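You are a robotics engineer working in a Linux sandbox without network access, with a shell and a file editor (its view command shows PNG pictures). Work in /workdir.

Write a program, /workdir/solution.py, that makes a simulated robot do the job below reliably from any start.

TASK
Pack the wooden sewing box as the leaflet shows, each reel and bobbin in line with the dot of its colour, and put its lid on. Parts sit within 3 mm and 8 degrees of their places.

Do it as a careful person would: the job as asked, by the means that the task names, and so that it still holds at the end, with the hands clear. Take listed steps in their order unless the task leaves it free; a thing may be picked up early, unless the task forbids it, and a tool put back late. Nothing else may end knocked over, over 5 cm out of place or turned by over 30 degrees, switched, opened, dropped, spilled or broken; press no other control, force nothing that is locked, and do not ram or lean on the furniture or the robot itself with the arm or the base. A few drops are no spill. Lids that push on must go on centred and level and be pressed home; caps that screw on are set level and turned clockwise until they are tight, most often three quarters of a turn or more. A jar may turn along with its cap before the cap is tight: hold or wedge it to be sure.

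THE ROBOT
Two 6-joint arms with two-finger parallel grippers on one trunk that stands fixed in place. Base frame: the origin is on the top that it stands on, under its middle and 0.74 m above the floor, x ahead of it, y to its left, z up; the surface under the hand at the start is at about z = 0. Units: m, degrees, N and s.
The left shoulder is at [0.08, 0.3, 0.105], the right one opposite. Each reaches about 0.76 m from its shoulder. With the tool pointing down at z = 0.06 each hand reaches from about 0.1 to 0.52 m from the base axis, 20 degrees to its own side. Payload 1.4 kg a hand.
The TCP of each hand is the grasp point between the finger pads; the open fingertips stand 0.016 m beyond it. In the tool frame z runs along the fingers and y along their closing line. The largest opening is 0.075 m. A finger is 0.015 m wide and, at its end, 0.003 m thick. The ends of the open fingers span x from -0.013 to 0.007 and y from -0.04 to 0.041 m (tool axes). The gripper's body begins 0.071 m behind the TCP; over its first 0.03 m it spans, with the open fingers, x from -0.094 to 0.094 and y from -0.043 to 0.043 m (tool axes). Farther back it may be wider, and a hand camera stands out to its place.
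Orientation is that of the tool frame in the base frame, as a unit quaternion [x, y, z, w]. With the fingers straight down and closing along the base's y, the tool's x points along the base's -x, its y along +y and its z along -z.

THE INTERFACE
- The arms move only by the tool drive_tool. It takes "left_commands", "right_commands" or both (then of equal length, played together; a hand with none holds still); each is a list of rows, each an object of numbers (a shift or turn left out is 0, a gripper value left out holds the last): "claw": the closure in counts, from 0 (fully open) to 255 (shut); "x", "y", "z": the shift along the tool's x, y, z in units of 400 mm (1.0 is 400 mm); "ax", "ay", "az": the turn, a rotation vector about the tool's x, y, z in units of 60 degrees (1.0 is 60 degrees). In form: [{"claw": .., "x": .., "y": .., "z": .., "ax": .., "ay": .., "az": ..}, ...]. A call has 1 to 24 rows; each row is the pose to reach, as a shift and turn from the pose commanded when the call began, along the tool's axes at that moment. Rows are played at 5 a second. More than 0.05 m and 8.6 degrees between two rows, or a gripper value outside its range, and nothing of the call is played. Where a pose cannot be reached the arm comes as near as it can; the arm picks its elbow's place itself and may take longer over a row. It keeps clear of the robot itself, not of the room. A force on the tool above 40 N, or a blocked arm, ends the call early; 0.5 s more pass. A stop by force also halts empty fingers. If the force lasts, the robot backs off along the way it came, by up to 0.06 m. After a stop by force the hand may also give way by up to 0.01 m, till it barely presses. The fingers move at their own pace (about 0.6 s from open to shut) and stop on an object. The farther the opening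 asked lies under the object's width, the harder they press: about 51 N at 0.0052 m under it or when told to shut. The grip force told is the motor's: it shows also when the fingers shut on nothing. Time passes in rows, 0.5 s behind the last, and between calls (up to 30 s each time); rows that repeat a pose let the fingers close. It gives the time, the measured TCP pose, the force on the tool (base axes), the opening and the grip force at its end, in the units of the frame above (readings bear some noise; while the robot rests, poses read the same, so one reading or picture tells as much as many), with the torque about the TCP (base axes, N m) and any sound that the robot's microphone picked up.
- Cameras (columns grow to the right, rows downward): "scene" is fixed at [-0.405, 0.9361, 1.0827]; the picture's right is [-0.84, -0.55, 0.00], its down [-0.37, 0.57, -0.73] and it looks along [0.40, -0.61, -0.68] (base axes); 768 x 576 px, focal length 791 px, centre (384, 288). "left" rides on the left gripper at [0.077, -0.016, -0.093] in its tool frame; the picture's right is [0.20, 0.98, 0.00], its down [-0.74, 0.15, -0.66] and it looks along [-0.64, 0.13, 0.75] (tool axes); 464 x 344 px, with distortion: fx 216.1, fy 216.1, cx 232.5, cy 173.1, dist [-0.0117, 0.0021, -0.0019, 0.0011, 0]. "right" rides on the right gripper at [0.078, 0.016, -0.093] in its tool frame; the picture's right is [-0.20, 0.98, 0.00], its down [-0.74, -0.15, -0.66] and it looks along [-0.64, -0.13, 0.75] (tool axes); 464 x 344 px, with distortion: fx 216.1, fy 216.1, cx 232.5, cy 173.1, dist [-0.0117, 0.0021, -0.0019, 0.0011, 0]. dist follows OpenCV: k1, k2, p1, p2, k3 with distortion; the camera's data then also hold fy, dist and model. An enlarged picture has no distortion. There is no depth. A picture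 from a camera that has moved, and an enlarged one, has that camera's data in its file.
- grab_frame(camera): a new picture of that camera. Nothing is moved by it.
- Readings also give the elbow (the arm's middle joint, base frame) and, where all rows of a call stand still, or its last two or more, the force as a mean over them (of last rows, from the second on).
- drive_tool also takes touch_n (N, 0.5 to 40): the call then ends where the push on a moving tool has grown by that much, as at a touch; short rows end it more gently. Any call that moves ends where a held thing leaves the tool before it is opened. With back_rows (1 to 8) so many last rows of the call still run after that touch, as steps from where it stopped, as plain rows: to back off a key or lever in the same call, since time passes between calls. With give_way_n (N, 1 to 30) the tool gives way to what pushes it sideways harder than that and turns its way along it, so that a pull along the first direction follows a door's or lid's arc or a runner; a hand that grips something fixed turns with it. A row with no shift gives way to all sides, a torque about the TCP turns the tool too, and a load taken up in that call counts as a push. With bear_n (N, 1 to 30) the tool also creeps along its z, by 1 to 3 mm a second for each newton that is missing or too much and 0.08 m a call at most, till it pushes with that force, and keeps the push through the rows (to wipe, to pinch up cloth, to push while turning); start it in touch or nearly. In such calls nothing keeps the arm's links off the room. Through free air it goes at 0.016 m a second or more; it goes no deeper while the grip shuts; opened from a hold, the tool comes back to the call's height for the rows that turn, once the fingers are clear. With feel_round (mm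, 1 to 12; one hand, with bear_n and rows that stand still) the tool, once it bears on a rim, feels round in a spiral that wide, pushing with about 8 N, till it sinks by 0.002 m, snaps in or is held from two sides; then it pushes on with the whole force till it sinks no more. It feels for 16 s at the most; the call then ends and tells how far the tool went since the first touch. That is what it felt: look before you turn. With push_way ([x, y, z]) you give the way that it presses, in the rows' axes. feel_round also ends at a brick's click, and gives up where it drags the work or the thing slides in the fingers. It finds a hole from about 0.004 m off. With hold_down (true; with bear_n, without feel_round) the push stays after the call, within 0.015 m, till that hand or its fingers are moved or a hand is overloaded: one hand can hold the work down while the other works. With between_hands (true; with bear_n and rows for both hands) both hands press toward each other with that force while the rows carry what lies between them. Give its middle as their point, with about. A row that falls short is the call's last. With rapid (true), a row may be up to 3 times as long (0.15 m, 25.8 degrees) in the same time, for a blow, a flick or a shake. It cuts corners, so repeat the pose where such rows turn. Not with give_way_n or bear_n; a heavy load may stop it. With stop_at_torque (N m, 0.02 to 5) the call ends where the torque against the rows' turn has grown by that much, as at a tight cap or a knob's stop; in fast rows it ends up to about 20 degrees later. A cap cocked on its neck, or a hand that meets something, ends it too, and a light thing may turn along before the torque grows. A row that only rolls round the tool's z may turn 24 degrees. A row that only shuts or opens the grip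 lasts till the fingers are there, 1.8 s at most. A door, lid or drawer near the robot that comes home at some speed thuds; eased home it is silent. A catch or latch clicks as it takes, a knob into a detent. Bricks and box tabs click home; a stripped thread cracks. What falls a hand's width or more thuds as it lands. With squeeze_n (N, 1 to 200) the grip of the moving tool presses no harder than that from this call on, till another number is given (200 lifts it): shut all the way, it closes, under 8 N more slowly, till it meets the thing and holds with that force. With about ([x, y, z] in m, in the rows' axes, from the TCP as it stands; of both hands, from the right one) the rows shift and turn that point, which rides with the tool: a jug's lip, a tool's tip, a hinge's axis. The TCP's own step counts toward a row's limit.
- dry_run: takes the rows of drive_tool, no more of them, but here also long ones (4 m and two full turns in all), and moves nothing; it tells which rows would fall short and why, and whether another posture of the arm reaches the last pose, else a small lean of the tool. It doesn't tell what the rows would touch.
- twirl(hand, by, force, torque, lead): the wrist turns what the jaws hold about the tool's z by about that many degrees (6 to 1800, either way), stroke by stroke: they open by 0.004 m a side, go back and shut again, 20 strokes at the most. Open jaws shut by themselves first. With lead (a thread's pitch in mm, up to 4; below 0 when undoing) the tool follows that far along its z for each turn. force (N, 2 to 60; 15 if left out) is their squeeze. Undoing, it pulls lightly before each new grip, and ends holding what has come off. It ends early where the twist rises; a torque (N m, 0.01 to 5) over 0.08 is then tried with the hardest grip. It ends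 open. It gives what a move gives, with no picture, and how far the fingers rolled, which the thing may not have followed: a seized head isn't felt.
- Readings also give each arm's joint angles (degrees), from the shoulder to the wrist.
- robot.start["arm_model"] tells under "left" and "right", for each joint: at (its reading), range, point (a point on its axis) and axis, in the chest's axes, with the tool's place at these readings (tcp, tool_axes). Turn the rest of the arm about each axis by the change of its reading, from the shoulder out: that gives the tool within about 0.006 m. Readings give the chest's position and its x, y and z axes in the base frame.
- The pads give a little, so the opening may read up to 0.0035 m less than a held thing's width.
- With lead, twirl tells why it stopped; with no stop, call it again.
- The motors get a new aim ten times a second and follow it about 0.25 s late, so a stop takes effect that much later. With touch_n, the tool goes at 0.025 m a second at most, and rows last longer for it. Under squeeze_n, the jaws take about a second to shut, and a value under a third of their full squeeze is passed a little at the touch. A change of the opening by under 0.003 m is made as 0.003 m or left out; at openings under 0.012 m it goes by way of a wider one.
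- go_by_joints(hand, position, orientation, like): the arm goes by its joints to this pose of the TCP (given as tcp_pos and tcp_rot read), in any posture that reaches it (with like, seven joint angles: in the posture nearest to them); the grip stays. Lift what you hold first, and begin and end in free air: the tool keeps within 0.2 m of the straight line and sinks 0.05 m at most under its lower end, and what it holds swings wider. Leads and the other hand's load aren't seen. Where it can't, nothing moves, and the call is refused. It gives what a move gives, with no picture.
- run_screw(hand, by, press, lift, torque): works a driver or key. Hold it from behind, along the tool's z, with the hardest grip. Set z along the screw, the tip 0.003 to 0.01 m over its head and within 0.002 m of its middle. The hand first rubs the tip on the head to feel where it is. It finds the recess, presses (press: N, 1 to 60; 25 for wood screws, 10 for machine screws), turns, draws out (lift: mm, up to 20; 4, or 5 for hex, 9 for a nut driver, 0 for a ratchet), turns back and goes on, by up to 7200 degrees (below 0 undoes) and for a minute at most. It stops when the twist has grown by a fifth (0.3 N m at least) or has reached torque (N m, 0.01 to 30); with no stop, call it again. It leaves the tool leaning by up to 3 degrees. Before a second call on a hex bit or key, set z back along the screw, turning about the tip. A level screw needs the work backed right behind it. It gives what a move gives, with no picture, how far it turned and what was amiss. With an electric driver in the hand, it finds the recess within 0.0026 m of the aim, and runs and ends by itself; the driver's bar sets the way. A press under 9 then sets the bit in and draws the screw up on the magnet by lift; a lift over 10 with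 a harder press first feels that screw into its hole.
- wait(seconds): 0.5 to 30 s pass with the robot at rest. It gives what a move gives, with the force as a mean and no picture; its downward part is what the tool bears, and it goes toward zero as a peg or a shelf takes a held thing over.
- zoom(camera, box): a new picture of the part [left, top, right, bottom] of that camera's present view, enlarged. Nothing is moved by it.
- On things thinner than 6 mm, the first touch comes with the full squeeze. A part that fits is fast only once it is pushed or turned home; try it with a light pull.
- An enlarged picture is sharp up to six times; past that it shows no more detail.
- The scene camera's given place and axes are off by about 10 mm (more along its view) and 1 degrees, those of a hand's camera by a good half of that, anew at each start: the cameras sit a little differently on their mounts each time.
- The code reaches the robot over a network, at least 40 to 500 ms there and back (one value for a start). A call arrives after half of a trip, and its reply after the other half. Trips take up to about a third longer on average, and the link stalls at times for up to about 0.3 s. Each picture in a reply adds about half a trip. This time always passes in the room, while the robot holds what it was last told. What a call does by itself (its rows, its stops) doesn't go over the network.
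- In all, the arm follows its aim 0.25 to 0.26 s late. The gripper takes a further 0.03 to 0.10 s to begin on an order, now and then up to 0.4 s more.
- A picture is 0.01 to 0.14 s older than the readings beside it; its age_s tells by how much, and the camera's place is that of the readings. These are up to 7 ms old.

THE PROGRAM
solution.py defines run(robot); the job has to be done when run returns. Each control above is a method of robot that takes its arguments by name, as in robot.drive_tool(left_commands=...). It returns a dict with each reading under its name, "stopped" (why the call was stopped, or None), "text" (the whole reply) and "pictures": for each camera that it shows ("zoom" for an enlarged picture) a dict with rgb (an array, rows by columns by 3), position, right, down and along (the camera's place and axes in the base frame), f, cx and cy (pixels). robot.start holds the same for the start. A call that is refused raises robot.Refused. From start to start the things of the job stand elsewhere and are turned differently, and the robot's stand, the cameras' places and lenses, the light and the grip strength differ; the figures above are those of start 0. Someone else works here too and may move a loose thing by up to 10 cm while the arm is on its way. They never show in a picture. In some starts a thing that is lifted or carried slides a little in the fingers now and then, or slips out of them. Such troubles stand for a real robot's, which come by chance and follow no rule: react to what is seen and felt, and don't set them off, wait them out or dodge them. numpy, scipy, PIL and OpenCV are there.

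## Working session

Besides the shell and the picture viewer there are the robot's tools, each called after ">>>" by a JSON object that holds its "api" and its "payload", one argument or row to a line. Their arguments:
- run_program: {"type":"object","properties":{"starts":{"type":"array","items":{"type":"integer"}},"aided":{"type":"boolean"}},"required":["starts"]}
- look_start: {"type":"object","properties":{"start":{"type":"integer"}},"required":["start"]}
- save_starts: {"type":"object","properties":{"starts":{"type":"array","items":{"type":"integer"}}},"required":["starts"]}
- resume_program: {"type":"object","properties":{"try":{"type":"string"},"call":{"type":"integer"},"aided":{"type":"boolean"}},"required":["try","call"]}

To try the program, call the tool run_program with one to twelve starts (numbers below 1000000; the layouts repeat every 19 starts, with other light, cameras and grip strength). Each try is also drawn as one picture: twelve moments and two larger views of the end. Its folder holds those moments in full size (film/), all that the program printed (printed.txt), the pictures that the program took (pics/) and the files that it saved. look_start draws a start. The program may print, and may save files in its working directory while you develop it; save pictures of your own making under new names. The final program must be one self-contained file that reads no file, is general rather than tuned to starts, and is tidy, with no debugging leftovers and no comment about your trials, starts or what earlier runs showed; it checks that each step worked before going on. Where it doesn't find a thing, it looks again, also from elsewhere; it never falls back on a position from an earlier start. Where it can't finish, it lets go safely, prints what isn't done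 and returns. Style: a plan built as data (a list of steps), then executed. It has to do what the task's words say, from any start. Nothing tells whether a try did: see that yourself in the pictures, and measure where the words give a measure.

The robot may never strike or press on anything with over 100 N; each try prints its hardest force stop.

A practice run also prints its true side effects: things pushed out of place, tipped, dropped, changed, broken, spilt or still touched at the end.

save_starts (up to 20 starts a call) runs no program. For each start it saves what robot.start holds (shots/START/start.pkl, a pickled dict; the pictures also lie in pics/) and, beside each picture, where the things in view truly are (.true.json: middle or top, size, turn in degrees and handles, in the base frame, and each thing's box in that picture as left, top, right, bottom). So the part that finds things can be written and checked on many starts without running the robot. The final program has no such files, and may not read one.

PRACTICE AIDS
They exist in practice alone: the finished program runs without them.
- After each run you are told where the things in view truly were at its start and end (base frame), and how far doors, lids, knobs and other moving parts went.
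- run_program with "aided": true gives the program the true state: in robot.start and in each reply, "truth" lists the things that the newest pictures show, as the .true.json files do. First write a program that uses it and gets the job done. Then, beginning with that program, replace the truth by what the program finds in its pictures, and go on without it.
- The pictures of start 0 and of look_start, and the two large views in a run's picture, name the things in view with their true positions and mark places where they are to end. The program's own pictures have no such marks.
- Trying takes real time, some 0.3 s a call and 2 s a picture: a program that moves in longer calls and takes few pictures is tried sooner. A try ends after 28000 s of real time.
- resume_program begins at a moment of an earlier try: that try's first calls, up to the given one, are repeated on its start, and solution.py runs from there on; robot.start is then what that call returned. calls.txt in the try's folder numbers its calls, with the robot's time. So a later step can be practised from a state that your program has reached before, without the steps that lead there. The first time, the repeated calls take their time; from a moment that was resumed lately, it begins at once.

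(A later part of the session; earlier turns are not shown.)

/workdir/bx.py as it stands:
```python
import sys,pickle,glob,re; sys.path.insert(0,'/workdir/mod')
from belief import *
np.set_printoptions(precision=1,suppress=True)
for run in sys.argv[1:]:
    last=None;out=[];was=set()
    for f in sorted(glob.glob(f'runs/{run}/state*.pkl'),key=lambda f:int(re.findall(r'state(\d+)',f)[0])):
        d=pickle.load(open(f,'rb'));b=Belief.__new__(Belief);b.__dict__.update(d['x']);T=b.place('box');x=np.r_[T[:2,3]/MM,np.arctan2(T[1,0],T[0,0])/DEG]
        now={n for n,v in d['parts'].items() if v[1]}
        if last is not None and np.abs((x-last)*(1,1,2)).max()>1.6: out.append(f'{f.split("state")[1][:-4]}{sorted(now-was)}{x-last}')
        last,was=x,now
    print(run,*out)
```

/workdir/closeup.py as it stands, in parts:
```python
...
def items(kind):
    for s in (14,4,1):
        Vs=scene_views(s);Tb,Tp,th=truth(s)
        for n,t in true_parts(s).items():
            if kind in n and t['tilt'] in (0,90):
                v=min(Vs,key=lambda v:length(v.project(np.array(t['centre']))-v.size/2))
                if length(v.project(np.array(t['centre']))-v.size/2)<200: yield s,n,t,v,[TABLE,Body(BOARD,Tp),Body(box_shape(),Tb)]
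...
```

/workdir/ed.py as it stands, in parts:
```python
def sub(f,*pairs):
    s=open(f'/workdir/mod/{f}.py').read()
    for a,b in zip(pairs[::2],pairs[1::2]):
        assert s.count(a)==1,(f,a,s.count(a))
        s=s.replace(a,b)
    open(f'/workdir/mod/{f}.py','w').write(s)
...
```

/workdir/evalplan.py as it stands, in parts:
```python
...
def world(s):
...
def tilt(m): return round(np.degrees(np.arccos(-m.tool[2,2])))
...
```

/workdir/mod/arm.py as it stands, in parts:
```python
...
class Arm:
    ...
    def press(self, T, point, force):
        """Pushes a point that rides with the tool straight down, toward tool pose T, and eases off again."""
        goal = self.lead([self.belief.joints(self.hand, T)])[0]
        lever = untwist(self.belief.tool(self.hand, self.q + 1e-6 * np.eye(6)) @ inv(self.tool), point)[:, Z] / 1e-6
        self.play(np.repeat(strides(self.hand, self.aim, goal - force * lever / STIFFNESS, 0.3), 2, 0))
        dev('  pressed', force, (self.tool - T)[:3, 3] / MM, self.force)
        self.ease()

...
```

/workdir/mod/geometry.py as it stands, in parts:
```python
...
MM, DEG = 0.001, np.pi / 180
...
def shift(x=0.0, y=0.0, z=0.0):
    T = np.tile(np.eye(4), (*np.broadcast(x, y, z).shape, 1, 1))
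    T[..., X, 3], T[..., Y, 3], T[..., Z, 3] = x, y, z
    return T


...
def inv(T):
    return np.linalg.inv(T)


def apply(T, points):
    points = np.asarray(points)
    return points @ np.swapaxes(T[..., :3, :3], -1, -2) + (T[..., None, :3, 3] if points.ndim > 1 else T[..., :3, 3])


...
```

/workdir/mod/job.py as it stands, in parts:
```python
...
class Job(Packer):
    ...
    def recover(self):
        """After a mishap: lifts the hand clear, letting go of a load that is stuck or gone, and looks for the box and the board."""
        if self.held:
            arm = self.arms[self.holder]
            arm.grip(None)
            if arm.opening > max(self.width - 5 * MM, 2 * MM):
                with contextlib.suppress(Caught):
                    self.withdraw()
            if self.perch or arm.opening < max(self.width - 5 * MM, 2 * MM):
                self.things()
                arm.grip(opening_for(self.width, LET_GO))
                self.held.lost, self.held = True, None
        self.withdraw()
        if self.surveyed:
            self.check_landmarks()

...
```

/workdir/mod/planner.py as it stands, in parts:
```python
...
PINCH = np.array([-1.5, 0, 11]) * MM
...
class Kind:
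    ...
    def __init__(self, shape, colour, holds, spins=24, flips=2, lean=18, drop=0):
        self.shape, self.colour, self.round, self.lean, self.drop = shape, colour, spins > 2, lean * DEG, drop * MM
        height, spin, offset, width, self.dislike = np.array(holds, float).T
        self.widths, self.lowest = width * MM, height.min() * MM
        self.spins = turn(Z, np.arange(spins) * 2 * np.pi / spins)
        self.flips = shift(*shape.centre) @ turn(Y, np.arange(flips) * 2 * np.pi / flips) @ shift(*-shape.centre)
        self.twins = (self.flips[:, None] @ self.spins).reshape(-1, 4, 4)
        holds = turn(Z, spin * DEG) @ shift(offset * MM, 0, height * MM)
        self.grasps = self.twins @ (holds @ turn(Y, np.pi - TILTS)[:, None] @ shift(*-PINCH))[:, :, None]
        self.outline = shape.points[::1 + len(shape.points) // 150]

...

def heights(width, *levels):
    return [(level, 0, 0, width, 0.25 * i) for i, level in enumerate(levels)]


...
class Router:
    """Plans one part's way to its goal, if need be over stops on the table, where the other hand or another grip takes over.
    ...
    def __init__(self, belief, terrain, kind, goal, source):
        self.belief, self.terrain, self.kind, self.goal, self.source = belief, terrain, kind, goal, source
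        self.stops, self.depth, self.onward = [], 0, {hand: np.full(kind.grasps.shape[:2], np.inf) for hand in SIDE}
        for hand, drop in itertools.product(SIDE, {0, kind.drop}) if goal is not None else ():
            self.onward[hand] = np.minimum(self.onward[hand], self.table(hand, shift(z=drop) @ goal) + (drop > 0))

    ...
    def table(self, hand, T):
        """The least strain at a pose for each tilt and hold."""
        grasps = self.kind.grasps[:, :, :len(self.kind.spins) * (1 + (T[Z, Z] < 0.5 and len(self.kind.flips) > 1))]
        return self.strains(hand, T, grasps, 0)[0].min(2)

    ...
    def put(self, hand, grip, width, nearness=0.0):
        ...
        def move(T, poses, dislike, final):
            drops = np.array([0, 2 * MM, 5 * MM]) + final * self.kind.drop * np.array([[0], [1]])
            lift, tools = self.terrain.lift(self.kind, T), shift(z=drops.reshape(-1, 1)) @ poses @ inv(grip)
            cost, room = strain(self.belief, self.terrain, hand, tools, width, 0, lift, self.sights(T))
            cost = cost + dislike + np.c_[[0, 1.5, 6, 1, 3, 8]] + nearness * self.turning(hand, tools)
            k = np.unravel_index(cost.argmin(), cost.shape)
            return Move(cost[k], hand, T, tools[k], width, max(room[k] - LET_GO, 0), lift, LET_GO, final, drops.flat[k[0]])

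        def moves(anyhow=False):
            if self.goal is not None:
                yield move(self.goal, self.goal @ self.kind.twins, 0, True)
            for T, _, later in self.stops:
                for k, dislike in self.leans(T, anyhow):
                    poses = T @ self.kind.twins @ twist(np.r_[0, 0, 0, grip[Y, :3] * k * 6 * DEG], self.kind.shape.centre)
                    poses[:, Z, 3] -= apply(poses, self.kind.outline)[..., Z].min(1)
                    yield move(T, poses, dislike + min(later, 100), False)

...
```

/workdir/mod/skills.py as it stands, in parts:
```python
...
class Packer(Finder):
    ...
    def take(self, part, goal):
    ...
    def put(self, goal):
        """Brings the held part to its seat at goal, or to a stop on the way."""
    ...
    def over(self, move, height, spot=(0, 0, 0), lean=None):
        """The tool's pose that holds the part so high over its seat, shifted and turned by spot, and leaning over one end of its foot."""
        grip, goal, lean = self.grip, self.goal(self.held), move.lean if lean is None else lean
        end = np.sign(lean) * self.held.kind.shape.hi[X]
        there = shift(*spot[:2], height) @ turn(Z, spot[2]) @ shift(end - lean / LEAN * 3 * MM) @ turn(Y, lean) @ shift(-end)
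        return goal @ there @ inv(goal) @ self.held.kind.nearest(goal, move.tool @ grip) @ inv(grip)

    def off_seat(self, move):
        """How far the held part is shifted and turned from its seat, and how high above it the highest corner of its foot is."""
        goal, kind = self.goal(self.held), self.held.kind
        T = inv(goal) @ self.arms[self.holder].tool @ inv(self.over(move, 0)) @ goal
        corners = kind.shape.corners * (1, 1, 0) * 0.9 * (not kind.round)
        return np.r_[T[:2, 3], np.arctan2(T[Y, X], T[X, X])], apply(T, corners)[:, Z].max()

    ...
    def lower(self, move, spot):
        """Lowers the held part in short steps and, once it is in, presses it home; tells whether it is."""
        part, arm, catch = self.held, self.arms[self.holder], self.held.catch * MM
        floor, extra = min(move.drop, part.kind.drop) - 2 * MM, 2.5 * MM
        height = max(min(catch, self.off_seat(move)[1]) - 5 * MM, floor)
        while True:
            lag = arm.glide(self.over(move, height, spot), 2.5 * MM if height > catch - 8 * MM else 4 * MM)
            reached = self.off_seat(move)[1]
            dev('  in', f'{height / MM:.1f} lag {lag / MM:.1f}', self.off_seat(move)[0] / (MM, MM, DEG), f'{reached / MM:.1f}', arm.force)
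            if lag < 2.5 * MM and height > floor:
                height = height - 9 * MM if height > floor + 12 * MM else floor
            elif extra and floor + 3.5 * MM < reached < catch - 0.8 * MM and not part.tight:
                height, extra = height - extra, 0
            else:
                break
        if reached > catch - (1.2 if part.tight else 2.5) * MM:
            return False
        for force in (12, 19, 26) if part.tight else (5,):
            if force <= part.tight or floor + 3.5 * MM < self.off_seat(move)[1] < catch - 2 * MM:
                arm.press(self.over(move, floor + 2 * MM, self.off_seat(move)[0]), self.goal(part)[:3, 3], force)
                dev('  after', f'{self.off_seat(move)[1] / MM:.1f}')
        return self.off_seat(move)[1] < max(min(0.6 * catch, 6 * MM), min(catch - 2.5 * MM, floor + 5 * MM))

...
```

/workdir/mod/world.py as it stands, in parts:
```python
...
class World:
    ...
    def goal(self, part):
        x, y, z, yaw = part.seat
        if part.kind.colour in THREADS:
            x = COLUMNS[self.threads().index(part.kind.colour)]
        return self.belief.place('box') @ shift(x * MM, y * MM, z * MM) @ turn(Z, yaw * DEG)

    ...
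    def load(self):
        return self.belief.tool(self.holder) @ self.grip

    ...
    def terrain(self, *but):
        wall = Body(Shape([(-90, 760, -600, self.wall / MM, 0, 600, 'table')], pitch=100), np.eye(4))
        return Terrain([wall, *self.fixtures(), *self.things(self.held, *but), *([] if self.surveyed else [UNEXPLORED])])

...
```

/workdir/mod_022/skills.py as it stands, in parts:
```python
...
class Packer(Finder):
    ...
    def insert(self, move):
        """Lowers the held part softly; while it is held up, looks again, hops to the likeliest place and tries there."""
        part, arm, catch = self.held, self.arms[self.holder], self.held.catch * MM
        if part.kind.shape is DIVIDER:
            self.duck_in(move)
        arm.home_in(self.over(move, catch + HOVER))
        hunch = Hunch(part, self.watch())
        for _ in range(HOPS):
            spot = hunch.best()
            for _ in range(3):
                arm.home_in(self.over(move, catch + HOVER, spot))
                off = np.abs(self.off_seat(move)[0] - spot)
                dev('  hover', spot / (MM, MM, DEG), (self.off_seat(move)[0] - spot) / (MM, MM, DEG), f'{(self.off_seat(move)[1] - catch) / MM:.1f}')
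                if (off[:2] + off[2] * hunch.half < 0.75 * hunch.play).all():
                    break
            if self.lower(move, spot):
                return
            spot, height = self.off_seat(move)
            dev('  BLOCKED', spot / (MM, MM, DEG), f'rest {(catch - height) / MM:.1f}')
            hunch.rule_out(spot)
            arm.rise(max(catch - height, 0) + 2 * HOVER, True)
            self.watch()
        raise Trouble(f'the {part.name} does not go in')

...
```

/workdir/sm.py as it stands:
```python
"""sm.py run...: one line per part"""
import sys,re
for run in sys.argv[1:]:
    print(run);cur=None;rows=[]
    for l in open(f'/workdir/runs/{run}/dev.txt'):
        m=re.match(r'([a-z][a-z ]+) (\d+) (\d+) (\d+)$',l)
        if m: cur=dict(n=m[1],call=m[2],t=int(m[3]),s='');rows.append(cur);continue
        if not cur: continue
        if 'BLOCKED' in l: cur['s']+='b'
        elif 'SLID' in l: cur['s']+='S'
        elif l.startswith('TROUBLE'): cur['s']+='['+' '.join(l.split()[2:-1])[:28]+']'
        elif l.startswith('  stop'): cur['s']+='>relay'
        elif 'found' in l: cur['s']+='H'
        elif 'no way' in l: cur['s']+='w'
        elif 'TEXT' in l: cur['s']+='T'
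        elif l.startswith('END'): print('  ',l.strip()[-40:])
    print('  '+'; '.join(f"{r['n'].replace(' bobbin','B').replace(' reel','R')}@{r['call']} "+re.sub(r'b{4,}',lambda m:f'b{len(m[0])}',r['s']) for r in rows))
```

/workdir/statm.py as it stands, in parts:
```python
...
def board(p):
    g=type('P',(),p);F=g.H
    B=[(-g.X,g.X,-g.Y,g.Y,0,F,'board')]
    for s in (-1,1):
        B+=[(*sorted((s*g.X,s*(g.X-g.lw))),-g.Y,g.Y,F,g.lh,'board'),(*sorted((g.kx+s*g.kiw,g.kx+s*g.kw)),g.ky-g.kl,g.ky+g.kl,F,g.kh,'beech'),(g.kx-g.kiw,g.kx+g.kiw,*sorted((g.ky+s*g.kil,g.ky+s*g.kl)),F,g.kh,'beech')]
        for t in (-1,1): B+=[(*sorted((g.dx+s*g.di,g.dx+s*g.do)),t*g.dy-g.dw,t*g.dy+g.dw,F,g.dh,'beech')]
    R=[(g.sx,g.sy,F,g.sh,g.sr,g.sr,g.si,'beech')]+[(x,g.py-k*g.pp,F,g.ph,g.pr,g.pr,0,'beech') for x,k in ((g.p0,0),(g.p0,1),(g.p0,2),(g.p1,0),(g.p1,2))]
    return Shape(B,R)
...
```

```bash
cd /workdir; python - <<'E'
import pickle
f=open('runs/027_start8/log.pkl','rb');L=[]
while True:
    try:L.append(pickle.load(f))
    except EOFError:break
for n,a,o in L:
    if 224<=n<=236:
        k=[x for x in a if 'commands' in x][0]
        print(n,len(a[k]),{x:round(y,4) for x,y in a[k][-1].items()});print('  ',o['left_tcp_pos'],o['left_contact_force'],o['left_opening'],o['left_joint angles'], '|',o['text'][-260:].replace('\n',' ') if 'reach' in o['text'] else '')
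E
```

```text
224 4 {'x': 0.0188, 'y': -0.0033, 'z': 0.0224, 'ax': 0.0037, 'ay': -0.0016, 'az': 0.0034}
   [0.2571, 0.1814, 0.0836] [-6.5, 2.6, 16.0] 0.0043 [40.8, -33.2, 0.0, 142.5, 36.6, 110.2, 26.5] | 
225 4 {'x': 0.0039, 'y': -0.0001, 'z': 0.0049, 'ax': 0.0, 'ay': 0.0, 'az': -0.0}
   [0.257, 0.1812, 0.0835] [-9.5, 3.3, 17.9] 0.0043 [41.0, -33.2, 0.0, 142.5, 36.6, 110.3, 26.6] | 
226 12 {'x': 0.1218, 'y': 0.0274, 'z': 0.0597, 'ax': -0.024, 'ay': 0.1089, 'az': 0.0337}
   [0.2593, 0.1803, 0.0683] [-13.7, 4.7, 29.3] 0.0043 [40.6, -33.4, 0.0, 146.7, 31.1, 110.1, 26.1] | [-2.4, -60.0, 0.0, 120.2, 80.1, 88.3, -1.7] right_elbow: [-0.1491, -0.291, 0.2371] left joints allow a turn about the tool's z of: [0.0, -100.0] chest position: [0.0001, 0.0, 0.1051] chest axes: [[1.0, 0.0, 0.0003], [0.0, 1.0, 0.0002], [-0.0003, -0.0002, 1.0]]
228 1 {'x': 0.0, 'y': -0.0, 'z': 0.0, 'ax': 0.0, 'ay': -0.0, 'az': 0.0}
   [0.263, 0.1797, 0.0747] [0.1, 0.6, 1.6] 0.0043 [40.6, -33.9, 0.0, 146.0, 31.0, 110.8, 26.0] | 
229 2 {'x': -0.0195, 'y': 0.0089, 'z': -0.0237, 'ax': -0.0184, 'ay': -0.0051, 'az': 0.0061}
   [0.2577, 0.1849, 0.0772] [0.7, -1.2, -1.0] 0.0043 [40.8, -34.3, 0.0, 144.9, 34.4, 111.0, 25.9] | 
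230 2 {'x': 0.0298, 'y': 0.0112, 'z': 0.011, 'ax': -0.0173, 'ay': 0.0305, 'az': 0.0176}
   [0.2564, 0.1866, 0.0751] [-0.9, -1.5, 2.9] 0.0043 [40.6, -34.2, 0.0, 145.1, 34.6, 111.0, 25.8] | 
231 1 {'x': 0.0, 'y': -0.0, 'z': 0.0, 'ax': 0.0, 'ay': 0.0, 'az': 0.0, 'claw': 210.8}
   [0.2545, 0.1885, 0.0709] [-0.9, 1.0, -0.5] 0.0132 [40.7, -33.8, 0.0, 145.5, 34.8, 111.1, 25.8] | 
232 7 {'x': -0.0802, 'y': 0.0121, 'z': -0.112, 'ax': -0.0151, 'ay': 0.0236, 'az': 0.011}
   [0.2511, 0.1931, 0.1236] [-1.1, 0.1, -2.2] 0.0132 [40.4, -33.8, 0.0, 132.8, 49.2, 111.2, 25.4] | 
233 2 {'x': 0.0203, 'y': 0.0083, 'z': 0.0116, 'ax': -0.0119, 'ay': 0.0194, 'az': 0.0126}
   [0.2494, 0.1955, 0.1177] [0.8, -0.7, 1.8] 0.0132 [40.4, -33.4, 0.0, 133.6, 49.2, 111.3, 25.4] | 
234 3 {'x': -0.0078, 'y': 0.0071, 'z': -0.0197, 'ax': -0.015, 'ay': 0.0231, 'az': 0.0112}
   [0.2461, 0.1989, 0.1233] [-0.5, 0.9, -0.6] 0.0132 [40.4, -32.4, 0.0, 131.3, 52.6, 111.5, 24.9] | 
235 2 {'x': 0.0198, 'y': 0.0052, 'z': 0.0123, 'ax': -0.0125, 'ay': 0.0211, 'az': 0.017}
   [0.2444, 0.201, 0.1188] [0.0, 0.6, 0.2] 0.0132 [40.4, -32.0, 0.0, 131.9, 52.7, 111.7, 24.9] | 
236 3 {'x': -0.0067, 'y': 0.0071, 'z': -0.0196, 'ax': -0.0132, 'ay': 0.0211, 'az': 0.0106}
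   [0.2413, 0.2044, 0.1234] [-0.1, 0.8, -1.6] 0.0132 [40.4, -30.9, 0.0, 129.7, 55.9, 111.7, 24.8] | 
```

```bash
cd /workdir; export OMP_NUM_THREADS=1; cat ed.py; cat build.py; python - <<'E'
from ed import *
sub('planner','''        self.widths, self.lowest = width * MM, height.min() * MM
''','''        self.widths, self.offsets, self.lowest = width * MM, offset * MM, height.min() * MM
''',
'''def heights(width, *levels):''','''def lopsided(offset):
    """How much a part is apt to cock on its way into its seat when it is held so far from its middle."""
    return (offset / 0.028) ** 4


def heights(width, *levels):''',
'''self.table(hand, shift(z=drop) @ goal) + (drop > 0))''','''self.table(hand, shift(z=drop) @ goal) + (drop > 0) + lopsided(kind.offsets))''',
'''yield move(self.goal, self.goal @ self.kind.twins, 0, True)''','''yield move(self.goal, self.goal @ self.kind.twins, lopsided(apply(inv(grip), PINCH)[X] * (not self.kind.round)), True)''')
sub('skills','''arm.press(self.over(move, floor + 2 * MM, self.off_seat(move)[0]), self.goal(part)[:3, 3], force)''',
'''spot, height = self.off_seat(move)
                arm.press(self.over(move, max(floor + 2 * MM, height - 7 * MM), spot), self.goal(part)[:3, 3], force)''')
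sub('job','''        """After a mishap: lifts the hand clear, letting go of a load that is stuck or gone, and looks for the box and the board."""
''','''        """After a mishap: lifts the hand clear, letting go of a load that is stuck or gone, and looks for the box and the board."""
        for arm in self.arms.values():
            arm.sag = np.zeros(6)
''')
E
python bx.py 027_start4 027_start2 027_start10; cat evalplan.py
```

```text
def sub(f,*pairs):
    s=open(f'/workdir/mod/{f}.py').read()
    for a,b in zip(pairs[::2],pairs[1::2]):
        assert s.count(a)==1,(f,a,s.count(a))
        s=s.replace(a,b)
    open(f'/workdir/mod/{f}.py','w').write(s)
def swap(f,start,end,text):
    s=open(f'/workdir/mod/{f}.py').read();assert s.count(start)==1,(start,s.count(start));a=s.index(start);b=s.index(end,a+1) if end else len(s)
    open(f'/workdir/mod/{f}.py','w').write(s[:a]+text+s[b:])
"""build.py [dev] [ONLY=(...)] [RESUME=(run,n)]: joins mod/*.py into solution.py"""
import re,sys
DEV='dev' in sys.argv;out=[]
for m in 'geometry shapes vision belief'.split()+['dev']*DEV+'arm planner world search skills job'.split():
    text=open(f'/workdir/mod/{m}.py').read()
    if m=='dev': text+=''.join(a+'\n' for a in sys.argv if '=' in a)
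    lines=[l for l in text.split('\n') if not re.match(r'from \w+ import \*',l)]
    if not DEV: lines=[l for l in lines if not l.endswith('# dev') and not l.strip().startswith('dev(')]
    out.append('\n'.join(lines).strip('\n'))
head=open('/workdir/mod/head.txt').read()
open('/workdir/solution.py','w').write(head+'\n\n\n'.join(out)+'\n')
compile(open('/workdir/solution.py').read(),'solution.py','exec');print(sum(o.count('\n') for o in out),'lines')
027_start4 101['divider'][-1.2 -0.1 -1.4]
027_start2
027_start10
from dv import *
from search import *
def world(s):
    class R: start=globals()['start'](s)
    w=Finder(R());Tb,Tp,th=truth(s);TP=true_parts(s)
    w.landmarks=dict(box=box_shape(THREADS),board=BOARD);w.belief.put('box',Tb,spread(0,0));w.belief.put('board',Tp,spread(0,0))
    w.dots=1-np.eye(5);w.surveyed=True;w.wall=min(-.39,Tp[1,3]-.3)
    w.props={'leaflet':Body(LEAFLET,Tp@shift(.165,.3,.002)@turn(Y,-58*DEG))}
    for n,p in w.parts.items():
        t=TP.get(n)
        if t: p.T=shift(*t['centre'])@turn(Z,t['yaw']*DEG)@turn(Y,t['tilt']*DEG)@shift(*-p.kind.shape.centre)
    w.parts['divider'].T=Tp@HOLDERS[DIVIDER]
    if w.parts['lid'].T is None: w.parts['lid'].T=shift(Tb[0,3],.5,.006)@turn(Z,s*.7)
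    for h in SIDE: w.belief.q[h]=PARKED[h]
    return w
GROUPS=[[f'{t} reel' for t in THREADS],[f'{t} bobbin' for t in THREADS],['tape measure'],['pincushion'],['thimble'],['chalk'],['needle tube'],['divider'],['lid']]
def tilt(m): return round(np.degrees(np.arccos(-m.tool[2,2])))
def ev(s):
    w=world(s);t0=time.time();txt=f'{s}:'
    for g in GROUPS:
        left=[w.parts[n] for n in g if w.parts[n].T is not None]
        while left:
            plans=[]
            for p in left:
                r=Router(w.belief,w.terrain(p),p.kind,w.goal(p),p.T);plans.append((r.take(p.T),r,p))
                if plans[-1][0].cost<3: break
            m,r,p=min(plans,key=lambda x:x[0].cost);left.remove(p)
            txt+=f' {p.name[:3]}{p.name.split()[-1][0]}'
            if not np.isfinite(m.cost): txt+=f'[INF put={min(o.min() for o in r.onward.values()):.0f}]'
            else:
                txt+=f'{m.cost:.0f}'
                for k in range(4):
                    m2=r.put(m.hand,inv(m.tool)@p.T,m.width)
                    if not np.isfinite(m2.cost): txt+='NOPUT';break
                    if m.cost>9 or min(m.room,m2.room)<.001: txt+=f'({m.hand[0]}{tilt(m)}/{m.room*1e3:.1f}>{tilt(m2)}/{m2.room*1e3:.1f})'
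                    else: txt+=m.hand[0]
                    if m2.final: break
                    p.T=m2.T;r=Router(w.belief,w.terrain(p),p.kind,w.goal(p),p.T);m=r.take(p.T)
            p.packed=True
    print(txt,round(time.time()-t0),'s',flush=True)
if __name__=='__main__':
    for s in sys.argv[1:]: ev(int(s))
```

```bash
cd /workdir; export OMP_NUM_THREADS=1; cat > evdiv.py <<'E'
from evalplan import *
for s in map(int,sys.argv[1:]):
    w=world(s);p=w.parts['divider']
    for n,q in w.parts.items():
        if n not in('divider','lid'): q.packed=True
    r=Router(w.belief,w.terrain(p),p.kind,w.goal(p),p.T);m=r.take(p.T);txt=f'{s}:'
    for k in range(4):
        g=inv(m.tool)@p.T;m2=r.put(m.hand,g,m.width)
        txt+=f' [{m.hand} cost {m.cost:.1f} off {apply(inv(g),PINCH)[0]/MM:.0f} tilt {tilt(m)} -> {m2.cost:.1f} tilt {tilt(m2)} room {m2.room/MM:.0f} {m2.final}]'
        if m2.final: break
        p.T=m2.T;r=Router(w.belief,w.terrain(p),p.kind,w.goal(p),p.T);m=r.take(p.T)
    print(txt,flush=True)
E
python evdiv.py 0 1 2 3 4 5 6 7 8 9 > /tmp/a.txt & python evdiv.py 10 11 12 13 14 15 16 17 18 > /tmp/b.txt; wait; cat /tmp/a.txt /tmp/b.txt
```

```text
0: [right cost 1.3 off -0 tilt 24 -> 0.7 tilt 24 room 7 True]
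1: [right cost 1.6 off -0 tilt 30 -> 0.8 tilt 30 room 12 True]
2: [right cost 5.0 off -0 tilt 18 -> 4.4 tilt 18 room 89 False] [left cost 0.2 off -0 tilt 6 -> 0.1 tilt 6 room 12 True]
3: [right cost 5.1 off -0 tilt 18 -> 4.4 tilt 18 room 89 False] [left cost 0.2 off -0 tilt 6 -> 0.2 tilt 6 room 12 True]
4: [right cost 3.2 off 0 tilt 42 -> 1.7 tilt 42 room 13 True]
5: [right cost 0.9 off -0 tilt 18 -> 0.6 tilt 18 room 8 True]
6: [right cost 1.7 off -0 tilt 24 -> 1.2 tilt 24 room 6 True]
7: [right cost 0.7 off -0 tilt 18 -> 0.3 tilt 18 room 12 True]
8: [left cost 3.5 off 0 tilt 42 -> 1.6 tilt 42 room 6 True]
9: [right cost 5.3 off -0 tilt 18 -> 4.6 tilt 18 room 89 False] [left cost 0.4 off 0 tilt 0 -> 0.3 tilt 0 room 14 True]
10: [right cost 2.3 off 0 tilt 36 -> 1.3 tilt 36 room 10 True]
11: [left cost 3.5 off 0 tilt 42 -> 1.6 tilt 42 room 8 True]
12: [right cost 0.6 off -0 tilt 18 -> 0.3 tilt 18 room 12 True]
13: [right cost 0.8 off 0 tilt 18 -> 0.5 tilt 18 room 8 True]
14: [left cost 3.5 off 0 tilt 42 -> 1.6 tilt 42 room 14 True]
15: [left cost 3.5 off 0 tilt 42 -> 1.6 tilt 42 room 6 True]
16: [right cost 1.7 off -0 tilt 24 -> 1.2 tilt 24 room 8 True]
17: [right cost 0.9 off 0 tilt 18 -> 0.6 tilt 18 room 9 True]
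18: [right cost 1.6 off -0 tilt 24 -> 1.0 tilt 24 room 8 True]
```

```bash
cd /workdir; python build.py dev
```

```text
2239 lines
```

>>> {"api": "run_program", "payload": {
  "starts": [191,192,196,198],
  "aided": true
}}

```text
start 191: the program ran to its end; ended at 1259 s after 816 calls; force stops 0; side effects: kit lid is still touched; picture: runs/028_start191/film.png
truly, at the start (base frame, m): wooden sewing box middle [0.314, 0.195, 0.034], turned -166.0 degrees; cotton reel middle [0.435, -0.096, 0.028], turned -90.0 degrees; plastic bobbin middle [0.246, -0.169, 0.012], turned 125.0 degrees; cotton reel middle [0.388, -0.109, 0.028], turned 11.0 degrees; plastic bobbin middle [0.424, 0.009, 0.012], turned 125.0 degrees; cotton reel middle [0.487, -0.224, 0.015], turned -180.0 degrees; plastic bobbin middle [0.189, -0.157, 0.006], turned 98.0 degrees; cotton reel middle [0.435, -0.034, 0.028], turned -90.0 degrees; plastic bobbin middle [0.151, 0.01, 0.006], turned -131.0 degrees; cotton reel middle [0.435, -0.158, 0.028], turned -90.0 degrees; plastic bobbin middle [0.315, -0.158, 0.012], turned -90.0 degrees; pink tape measure middle [0.283, 0.005, 0.015], turned -4.0 degrees; green pincushion middle [0.329, -0.111, 0.026], turned 77.0 degrees; brass thimble middle [0.396, -0.066, 0.017], turned 108.0 degrees; purple needle tube middle [0.379, -0.218, 0.008], turned -1.0 degrees; blue marking chalk middle [0.375, 0.028, 0.026], turned -90.0 degrees
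truly, at the end (base frame, m): wooden sewing box middle [0.315, 0.201, 0.034], turned -166.0 degrees; cotton reel middle [0.432, 0.179, 0.03], turned -21.0 degrees; plastic bobbin middle [0.405, 0.282, 0.038], turned -43.0 degrees; cotton reel middle [0.396, 0.17, 0.03], turned 105.0 degrees; plastic bobbin middle [0.369, 0.273, 0.038], turned -120.0 degrees; cotton reel middle [0.36, 0.161, 0.03], turned 177.0 degrees; plastic bobbin middle [0.334, 0.264, 0.038], turned 3.0 degrees; cotton reel middle [0.325, 0.152, 0.03], turned -132.0 degrees; plastic bobbin middle [0.298, 0.255, 0.038], turned -118.0 degrees; cotton reel middle [0.289, 0.143, 0.03], turned 171.0 degrees; plastic bobbin middle [0.262, 0.246, 0.038], turned 1.0 degrees; pink tape measure middle [0.348, 0.211, 0.017], turned -25.0 degrees; green pincushion middle [0.231, 0.127, 0.028], turned -14.0 degrees; brass thimble middle [0.22, 0.171, 0.037], turned -168.0 degrees; purple needle tube middle [0.212, 0.201, 0.034], turned 8.0 degrees; blue marking chalk middle [0.203, 0.236, 0.028], turned 15.0 degrees
put the reels on their pegs: the black reel is not seen where it was
put the lid on: the left arm cannot reach
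put the lid on: no grip fits
put the lid on: no grip fits
put the lid on: no grip fits
put the lid on: no grip fits
put the lid on: no grip fits
put the lid on: no grip fits
put the lid on: no grip fits
put the lid on: no grip fits
put the lid on: no grip fits
put the lid on: no grip fits
put the lid on: no grip fits
put the lid on: the lid could not be packed
take the hands clear: no grip fits
take the hands clear: no grip fits
take the hands clear: no grip fits
Not done: put the lid on; take the hands clear

start 192: the program ran to its end; ended at 1235 s after 725 calls; force stops 0; side effects: none; picture: runs/028_start192/film.png
truly, at the start (base frame, m): wooden sewing box middle [0.369, 0.227, 0.034], turned 92.0 degrees; cotton reel middle [0.435, -0.096, 0.028], turned -90.0 degrees; plastic bobbin middle [0.281, -0.19, 0.01], turned 84.0 degrees; cotton reel middle [0.375, -0.158, 0.028], turned -90.0 degrees; plastic bobbin middle [0.413, 0.023, 0.012], turned 104.0 degrees; cotton reel middle [0.307, 0.007, 0.028], turned -77.0 degrees; plastic bobbin middle [0.194, 0.064, 0.006], turned 98.0 degrees; cotton reel middle [0.435, -0.034, 0.028], turned -90.0 degrees; plastic bobbin middle [0.245, 0.042, 0.012], turned -120.0 degrees; cotton reel middle [0.371, -0.077, 0.028], turned 51.0 degrees; plastic bobbin middle [0.315, -0.158, 0.012], turned -90.0 degrees; pink tape measure middle [0.141, 0.049, 0.009], turned -94.0 degrees; green pincushion middle [0.315, -0.096, 0.026], turned -90.0 degrees; brass thimble middle [0.46, -0.2, 0.011], turned 24.0 degrees; purple needle tube middle [0.436, -0.16, 0.032], turned -32.0 degrees; blue marking chalk middle [0.375, 0.028, 0.026], turned -90.0 degrees
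truly, at the end (base frame, m): wooden sewing box middle [0.381, 0.231, 0.034], turned 93.0 degrees; sewing box lid middle [0.381, 0.23, 0.08], turned 93.0 degrees; parts board middle [0.329, 0.549, 0.005], turned -97.0 degrees; parts board middle [0.365, -0.065, 0.01], turned -90.0 degrees
put the bobbins on their pins: the blue bobbin is not seen where it was
The sewing box is packed and its lid is on.

start 196: the program ran to its end; ended at 768 s after 488 calls; force stops 0; side effects: none; picture: runs/028_start196/film.png
truly, at the start (base frame, m): wooden sewing box middle [0.372, 0.144, 0.034], turned -92.0 degrees; cotton reel middle [0.388, -0.281, 0.028], turned 161.0 degrees; plastic bobbin middle [0.21, -0.223, 0.006], turned -96.0 degrees; cotton reel middle [0.446, -0.133, 0.028], turned -21.0 degrees; plastic bobbin middle [0.414, -0.185, 0.012], turned 174.0 degrees; cotton reel middle [0.423, -0.054, 0.028], turned 127.0 degrees; plastic bobbin middle [0.14, -0.226, 0.006], turned 128.0 degrees; cotton reel middle [0.324, -0.303, 0.025], turned -8.0 degrees; plastic bobbin middle [0.258, -0.094, 0.012], turned -130.0 degrees; cotton reel middle [0.479, -0.318, 0.015], turned 179.0 degrees; plastic bobbin middle [0.315, -0.258, 0.012], turned -90.0 degrees; pink tape measure middle [0.146, -0.041, 0.009], turned -12.0 degrees; green pincushion middle [0.355, -0.201, 0.026], turned -62.0 degrees; brass thimble middle [0.329, -0.055, 0.017], turned 92.0 degrees; purple needle tube middle [0.347, -0.132, 0.032], turned -172.0 degrees; blue marking chalk middle [0.375, -0.072, 0.026], turned -90.0 degrees
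truly, at the end (base frame, m): wooden sewing box middle [0.369, 0.144, 0.034], turned -91.0 degrees; cotton reel middle [0.421, 0.252, 0.03], turned -164.0 degrees; plastic bobbin middle [0.315, 0.254, 0.038], turned -40.0 degrees; cotton reel middle [0.421, 0.214, 0.03], turned -62.0 degrees; plastic bobbin middle [0.314, 0.216, 0.038], turned 177.0 degrees; cotton reel middle [0.42, 0.177, 0.03], turned 148.0 degrees; plastic bobbin middle [0.314, 0.18, 0.038], turned -179.0 degrees; cotton reel middle [0.419, 0.14, 0.03], turned 131.0 degrees; plastic bobbin middle [0.313, 0.143, 0.038], turned -30.0 degrees; cotton reel middle [0.418, 0.104, 0.03], turned 134.0 degrees; plastic bobbin middle [0.315, -0.258, 0.012], turned -90.0 degrees; pink tape measure middle [0.146, -0.041, 0.009], turned -12.0 degrees; green pincushion middle [0.355, -0.201, 0.026], turned -62.0 degrees; brass thimble middle [0.329, -0.055, 0.017], turned 92.0 degrees; purple needle tube middle [0.347, -0.132, 0.032], turned -172.0 degrees; blue marking chalk middle [0.375, -0.072, 0.026], turned -90.0 degrees
put the bobbins on their pins: no grip fits
put the bobbins on their pins: no grip fits
put the bobbins on their pins: no grip fits
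put the bobbins on their pins: no grip fits
put the bobbins on their pins: no grip fits
put the bobbins on their pins: no grip fits
put the bobbins on their pins: no grip fits
put the bobbins on their pins: no grip fits
put the bobbins on their pins: no grip fits
put the bobbins on their pins: no grip fits
put the bobbins on their pins: no grip fits
put the bobbins on their pins: no grip fits
put the bobbins on their pins: the yellow bobbin could not be packed
Not done: put the bobbins on their pins; put the tape measure in its ring; put in the pincushion, the thimble and the chalk; put in the needle tube; slide the divider in; check the packed box; put the lid on

start 198: the program ran to its end; ended at 1203 s after 809 calls; force stops 0; side effects: none; picture: runs/028_start198/film.png
truly, at the start (base frame, m): wooden sewing box middle [0.339, 0.235, 0.034], turned -93.0 degrees; cotton reel middle [0.435, -0.096, 0.028], turned -90.0 degrees; plastic bobbin middle [0.064, -0.085, 0.006], turned 148.0 degrees; cotton reel middle [0.374, -0.183, 0.028], turned -179.0 degrees; plastic bobbin middle [0.426, -0.138, 0.012], turned -73.0 degrees; cotton reel middle [0.435, 0.028, 0.028], turned -90.0 degrees; plastic bobbin middle [0.165, -0.074, 0.006], turned 116.0 degrees; cotton reel middle [0.435, -0.034, 0.028], turned -90.0 degrees; plastic bobbin middle [0.199, 0.05, 0.006], turned -155.0 degrees; cotton reel middle [0.474, -0.22, 0.015], turned 178.0 degrees; plastic bobbin middle [0.315, -0.158, 0.012], turned -90.0 degrees; pink tape measure middle [0.127, 0.008, 0.009], turned -153.0 degrees; green pincushion middle [0.315, -0.096, 0.026], turned -90.0 degrees; brass thimble middle [0.494, 0.081, 0.008], turned 1.0 degrees; purple needle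 tube middle [0.375, -0.034, 0.032], turned -90.0 degrees; blue marking chalk middle [0.375, 0.028, 0.026], turned -90.0 degrees
truly, at the end (base frame, m): wooden sewing box middle [0.338, 0.235, 0.034], turned -93.0 degrees; sewing box lid middle [0.338, 0.235, 0.08], turned -93.0 degrees; parts board middle [0.345, 0.529, 0.005], turned -83.0 degrees; parts board middle [0.365, -0.063, 0.01], turned -91.0 degrees
put the lid on: the box is not seen where it was
put the lid on: the left arm did not get there
The sewing box is packed and its lid is on.
```

```bash
cd /workdir; python sm.py 028_start191 028_start192 028_start196 028_start198; echo; grep -n -A40 '^lid' runs/028_start191/dev.txt | head -70; echo ======; tail -45 runs/028_start196/dev.txt | cut -c1-220; echo =====; grep -A50 '^lid' runs/028_start198/dev.txt | head -60
```

```text
028_start191
    'take the hands clear'] 816 1258.6 3062
  blueR@41 ; blackR@74 [black reel is not seen where]; yellowR@85 ; whiteR@121 ; redR@158 >relay; redR@183 ; blackR@226 H; blueB@268 ; blackB@303 ; redB@339 ; yellowB@375 ; whiteB@410 b; tape measure@452 ; thimble@484 ; chalk@519 ; pincushion@551 b; needle tube@587 >relay; needle tube@615 S; divider@651 ; lid@712 SbSbSbbbSbSb[left arm cannot reach]; lid@777 [grip fits]; lid@780 [grip fits]; lid@783 [grip fits]; lid@786 [grip fits]; lid@789 [grip fits]; lid@792 [grip fits]; lid@795 [grip fits]; lid@798 [grip fits]; lid@801 [grip fits]; lid@804 [grip fits]; lid@807 [grip fits]; lid@810 [lid could not be packed][grip fits][grip fits][grip fits]
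028_start192
   END [] 725 1235.1 2714
  redR@53 b; yellowR@94 ; blueR@129 ; whiteR@160 ; blackR@191 ; redB@222 ; blackB@252 ; blueB@283 [blue bobbin is not seen wher]; yellowB@298 ; whiteB@329 >relay; whiteB@354 ; blueB@388 H; tape measure@430 ; chalk@459 ; pincushion@490 ; thimble@522 >relay; thimble@546 ; needle tube@582 ; divider@620 >relay; divider@644 ; lid@690 
028_start196
   d box', 'put the lid on'] 488 768.4 1672
  redR@50 ; blackR@85 ; blueR@116 bb; whiteR@160 >relay; whiteR@180 ; yellowR@215 w>relay; yellowR@238 ; blueB@279 ; blackB@312 ; redB@343 >relay; redB@364 S; whiteB@399 S>relay; whiteB@423 ; yellowB@458 [grip fits]; yellowB@462 [grip fits]; yellowB@464 [grip fits]; yellowB@466 [grip fits]; yellowB@468 [grip fits]; yellowB@470 [grip fits]; yellowB@472 [grip fits]; yellowB@474 [grip fits]; yellowB@476 [grip fits]; yellowB@478 [grip fits]; yellowB@480 [grip fits]; yellowB@482 [grip fits]; yellowB@484 [yellow bobbin could not be p]
028_start198
   END [] 809 1203.1 2772
  redR@49 ; blueR@81 b; whiteR@121 ; blackR@153 ; yellowR@184 >relay; yellowR@209 ; blueB@254 ; redB@290 ; whiteB@325 ; yellowB@361 ; blackB@395 >relay; blackB@419 ; tape measure@453 ; chalk@483 b; pincushion@522 ; thimble@552 >relay; thimble@584 >relay; thimble@608 ; needle tube@637 ; divider@666 >relay; divider@690 ; lid@746 [box is not seen where it was][left arm did not get there]; lid@776 SSb

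312:lid 712 1134 2526
313-    0.79/0.68 0.79/0.68 seen 0.37 study [-1.8  4.3  0.2] tilt 1.9 
314-  take left cost 0.3 room 99.5 above 0.2
315-  down [0.  0.4 0.9] [ 0.1 -0.3 -0.1  0.1 -0.1  0.2]
316-  grip 17.7 18.0 [0.6 0.3 0.7]
317-    0.87/0.78 0.88/0.78 seen 0.32 load [0.3 0.2 2.1] [ 0.1 -1.  -0.2] 
318-  put cost 0.1 room 98.0 True [314.5 201.9  62. ]
319-    box 0.70    0.85/0.70 0.92/0.85 seen 0.42 load SLID [ 6.1 -0.3 -1.1] [ 0.5 -3.8  0.1] 
320-    box 0.67    0.92/0.88 0.93/0.88 seen 0.45 load [ 2.4 -1.1 -0. ] [ 0.  -0.4 -0.6] 
321-  hover [0. 0. 0.] [ 5.7 -0.2 -0.3] 7.1
322-  hover [0. 0. 0.] [6.2 0.3 0.3] 7.0
323-  hover [0. 0. 0.] [ 6.5 -0.3  0.2] 5.6
324-  in 1.0 lag 4.8 [ 6.5 -0.1  0.3] 8.6 [-3.4 -1.7  2. ]
325-    box 0.53    0.93/0.93 0.88/0.93 seen 0.45 load [ 0.4 -0.6  0.1] [ 0.1 -0.1 -0.3] 
326-  BLOCKED [ 4.7 -0.7 -0. ] rest -3.2 felt [ 6.5 -0.1  0.3] -2.6
327-  hover [0. 0. 0.] [-7.2 -0.2  0.1] 4.0
328-  hover [0. 0. 0.] [-5.6  0.2  0.1] 3.3
329-  hover [0. 0. 0.] [-3.   0.5 -0. ] 2.7
330-  in 1.0 lag 3.5 [-5.1  1.1 -0. ] 8.7 [ 0.6 -0.4  1.2]
331-    box 0.75    0.88/0.59 0.83/0.82 seen 0.44 load SLID [-2.4 -1.  -0.2] [ 0.7 -6.7 -0.9] 
332-  BLOCKED [-10.1   1.8   0.7] rest -18.6 felt [-5.1  1.1 -0. ] -2.7
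333-  hover [0. 0. 0.] [-7.2  2.7 -0.3] 12.4
334-  hover [0. 0. 0.] [-6.1  3.3  0. ] 8.2
335-  hover [0. 0. 0.] [-4.2  2.9  0. ] 5.5
336-  in 1.0 lag 4.9 [-4.4  2.1 -0.3] 9.7 [ 0.7 -0.5  5.4]
337-    box 0.74    0.87/0.68 0.92/0.92 seen 0.45 load SLID [ 7.6 -0.8  2.4] [2.8 3.  1. ] 
338-  BLOCKED [ 4.4  3.6 -1.1] rest -7.4 felt [-4.4  2.1 -0.3] -3.7
339-  hover [0. 0. 0.] [ 3.1 -0.5  0. ] 4.4
340-  hover [0. 0. 0.] [ 2.8 -1.1  0.2] 3.8
341-  hover [0. 0. 0.] [ 1.6 -1.5  0.5] 3.8
342-  in 1.0 lag 4.8 [ 2.8 -0.8  0.1] 7.1 [0.1 1.1 3.5]
343-    box 0.70    0.91/0.87 0.86/0.93 seen 0.45 load [ 0.8 -0.4  0. ] [-0.2 -0.   0.1] 
344-  BLOCKED [ 3.8 -0.5 -0. ] rest -0.9 felt [ 2.8 -0.8  0.1] -1.1
345-  hover [0. 0. 0.] [ 0.9 -0.  -0.1] 2.3
346-  hover [0. 0. 0.] [ 0.2 -0.6  0.1] 3.6
347-  in 1.0 lag 4.3 [ 0.2  0.8 -0.2] 6.5 [1.5 0.7 5. ]
348-    box 0.75    0.90/0.93 0.86/0.92 seen 0.47 load [4.1 0.7 0.2] [-0.6  0.  -0.2] 
349-  BLOCKED [ 3.3 -0.4  0. ] rest 0.1 felt [ 0.2  0.8 -0.2] -0.5
350-  hover [0. 0. 0.] [ 1.3 -0.8 -0.1] 2.5
351-  hover [0. 0. 0.] [ 0.1 -1.5 -0.1] 2.8
352-  hover [0. 0. 0.] [-0.3 -0.8 -0.3] 3.6
--
364:lid 777 1238 2992
365-  put cost inf room 0.0 True [315.2 201.9  62. ]
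366-TROUBLE no grip fits 777
367-  landmark box 0.79
368-  landmark board 0.86
369:lid 780 1239 2998
370-  put cost inf room 0.0 True [315.1 201.9  62. ]
371-TROUBLE no grip fits 780
372-  landmark box 0.78
373-  landmark board 0.87
374:lid 783 1241 3003
375-  put cost inf room 0.0 True [315.2 201.9  62. ]
376-TROUBLE no grip fits 783
377-  landmark box 0.78
378-  landmark board 0.87
379:lid 786 1242 3009
380-  put cost inf room 0.0 True [315.1 201.9  62. ]
381-TROUBLE no grip fits 786
382-  landmark box 0.78
383-  landmark board 0.87
384:lid 789 1244 3014
385-  put cost inf room 0.0 True [315.1 201.9  62. ]
386-TROUBLE no grip fits 789
387-  landmark box 0.76
388-  landmark board 0.88
389:lid 792 1246 3020
390-  put cost inf room 0.0 True [315.1 201.9  62. ]
391-TROUBLE no grip fits 792
======
  landmark box 0.85
  landmark board 0.92
yellow bobbin 468 740 1619
  blocker thimble
TROUBLE no grip fits 468
  landmark box 0.84
  landmark board 0.92
yellow bobbin 470 740 1625
  blocker thimble
TROUBLE no grip fits 470
  landmark box 0.85
  landmark board 0.92
yellow bobbin 472 740 1630
  blocker thimble
TROUBLE no grip fits 472
  landmark box 0.84
  landmark board 0.92
yellow bobbin 474 740 1636
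  blocker thimble
TROUBLE no grip fits 474
  landmark box 0.84
  landmark board 0.92
yellow bobbin 476 740 1642
  blocker thimble
TROUBLE no grip fits 476
  landmark box 0.85
  landmark board 0.92
yellow bobbin 478 740 1648
  blocker thimble
TROUBLE no grip fits 478
  landmark box 0.84
  landmark board 0.92
yellow bobbin 480 740 1652
  blocker thimble
TROUBLE no grip fits 480
  landmark box 0.84
  landmark board 0.92
yellow bobbin 482 740 1658
  blocker thimble
TROUBLE no grip fits 482
  landmark box 0.84
  landmark board 0.91
yellow bobbin 484 740 1662
TROUBLE the yellow bobbin could not be packed 484
END ['put the bobbins on their pins', 'put the tape measure in its ring', 'put in the pincushion, the thimble and the chalk', 'put in the needle tube', 'slide the divider in', 'check the packed box', 'put the lid on'] 48
=====
lid 746 1109 2455
    0.78/0.89 0.78/0.89 seen 0.39 study [-3.4  2.2 -2.2] tilt 0.4 
  take left cost 0.3 room 99.5 above -2.2
  down [0.3 0.2 0.6] [-0.  -0.3  0.1 -0.1  0.1 -0. ]
  grip 17.8 18.0 [ 0.6 -0.3  1.3]
    0.68/0.80 0.69/0.80 seen 0.40 load [ 0.   0.3 -0.2] [-0.3  0.2 -0. ] 
  put cost 0.2 room 98.0 True [337.1 231.9  62. ]
TROUBLE the box is not seen where it was 766
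  LAG [ 0.1 -0.4  2.1  8.6 -0.4 -0. ] [2.2 9.2 4. ]
TROUBLE the left arm did not get there 773
  landmark box 0.80
  landmark board 0.88
lid 776 1156 2556
  put cost 0.3 room 98.0 True [339.5 233.5  62. ]
    box 0.84    0.84/0.67 0.82/0.84 seen 0.39 load SLID [ 0.6 -1.3 -3.8] [-0.6  9.6 -0.3] 
    box 1.00    0.89/0.77 0.89/0.80 seen 0.38 load [ 0.1  0.  -0.3] [-0.3 -0.3  0.1] 
  hover [0. 0. 0.] [-1.  -2.7  0. ] 3.7
  hover [0. 0. 0.] [ 0.3 -1.8  0.2] 4.7
  hover [0. 0. 0.] [-1.  -2.4  0.1] 2.6
  in 1.0 lag 4.1 [-1.1 -1.9 -0.1] 6.2 [-0.1 -0.2  4.1]
    box 1.00    0.88/0.75 0.90/0.99 seen 0.38 load SLID [ 2.9 -1.5  4.8] [-0.5 -0.1  0.1] 
  BLOCKED [ 0.3 -0.4 -0.2] rest 5.5 felt [-1.1 -1.9 -0.1] -0.2
  hover [0. 0. 0.] [ 1.2  2.  -0.1] 2.2
  hover [0. 0. 0.] [-0.3  1.  -0.1] 2.4
  hover [0. 0. 0.] [0.6 1.5 0.1] 2.0
  in 1.0 lag 1.2 [-0.6  0.6  0.2] 2.5 [-0.1 -1.5 -1.4]
  in -2.0 lag 3.1 [-1.1 -0.2  0.2] 1.6 [0.1 0.4 3. ]
  pressed 12 [-1.9 -0.1 -1.5] [-0.3 -0.8 11.3]
  after 0.6
  pressed 19 [-1.2 -0.9 -2.5] [ 2.5 -1.4 19. ]
  after 0.7
    0.88/0.56 0.90/0.58 seen 0.36 seat lid [-1.5 -0.3  0.3] tilt 0.5 
END [] 809 1203.1 2772
```

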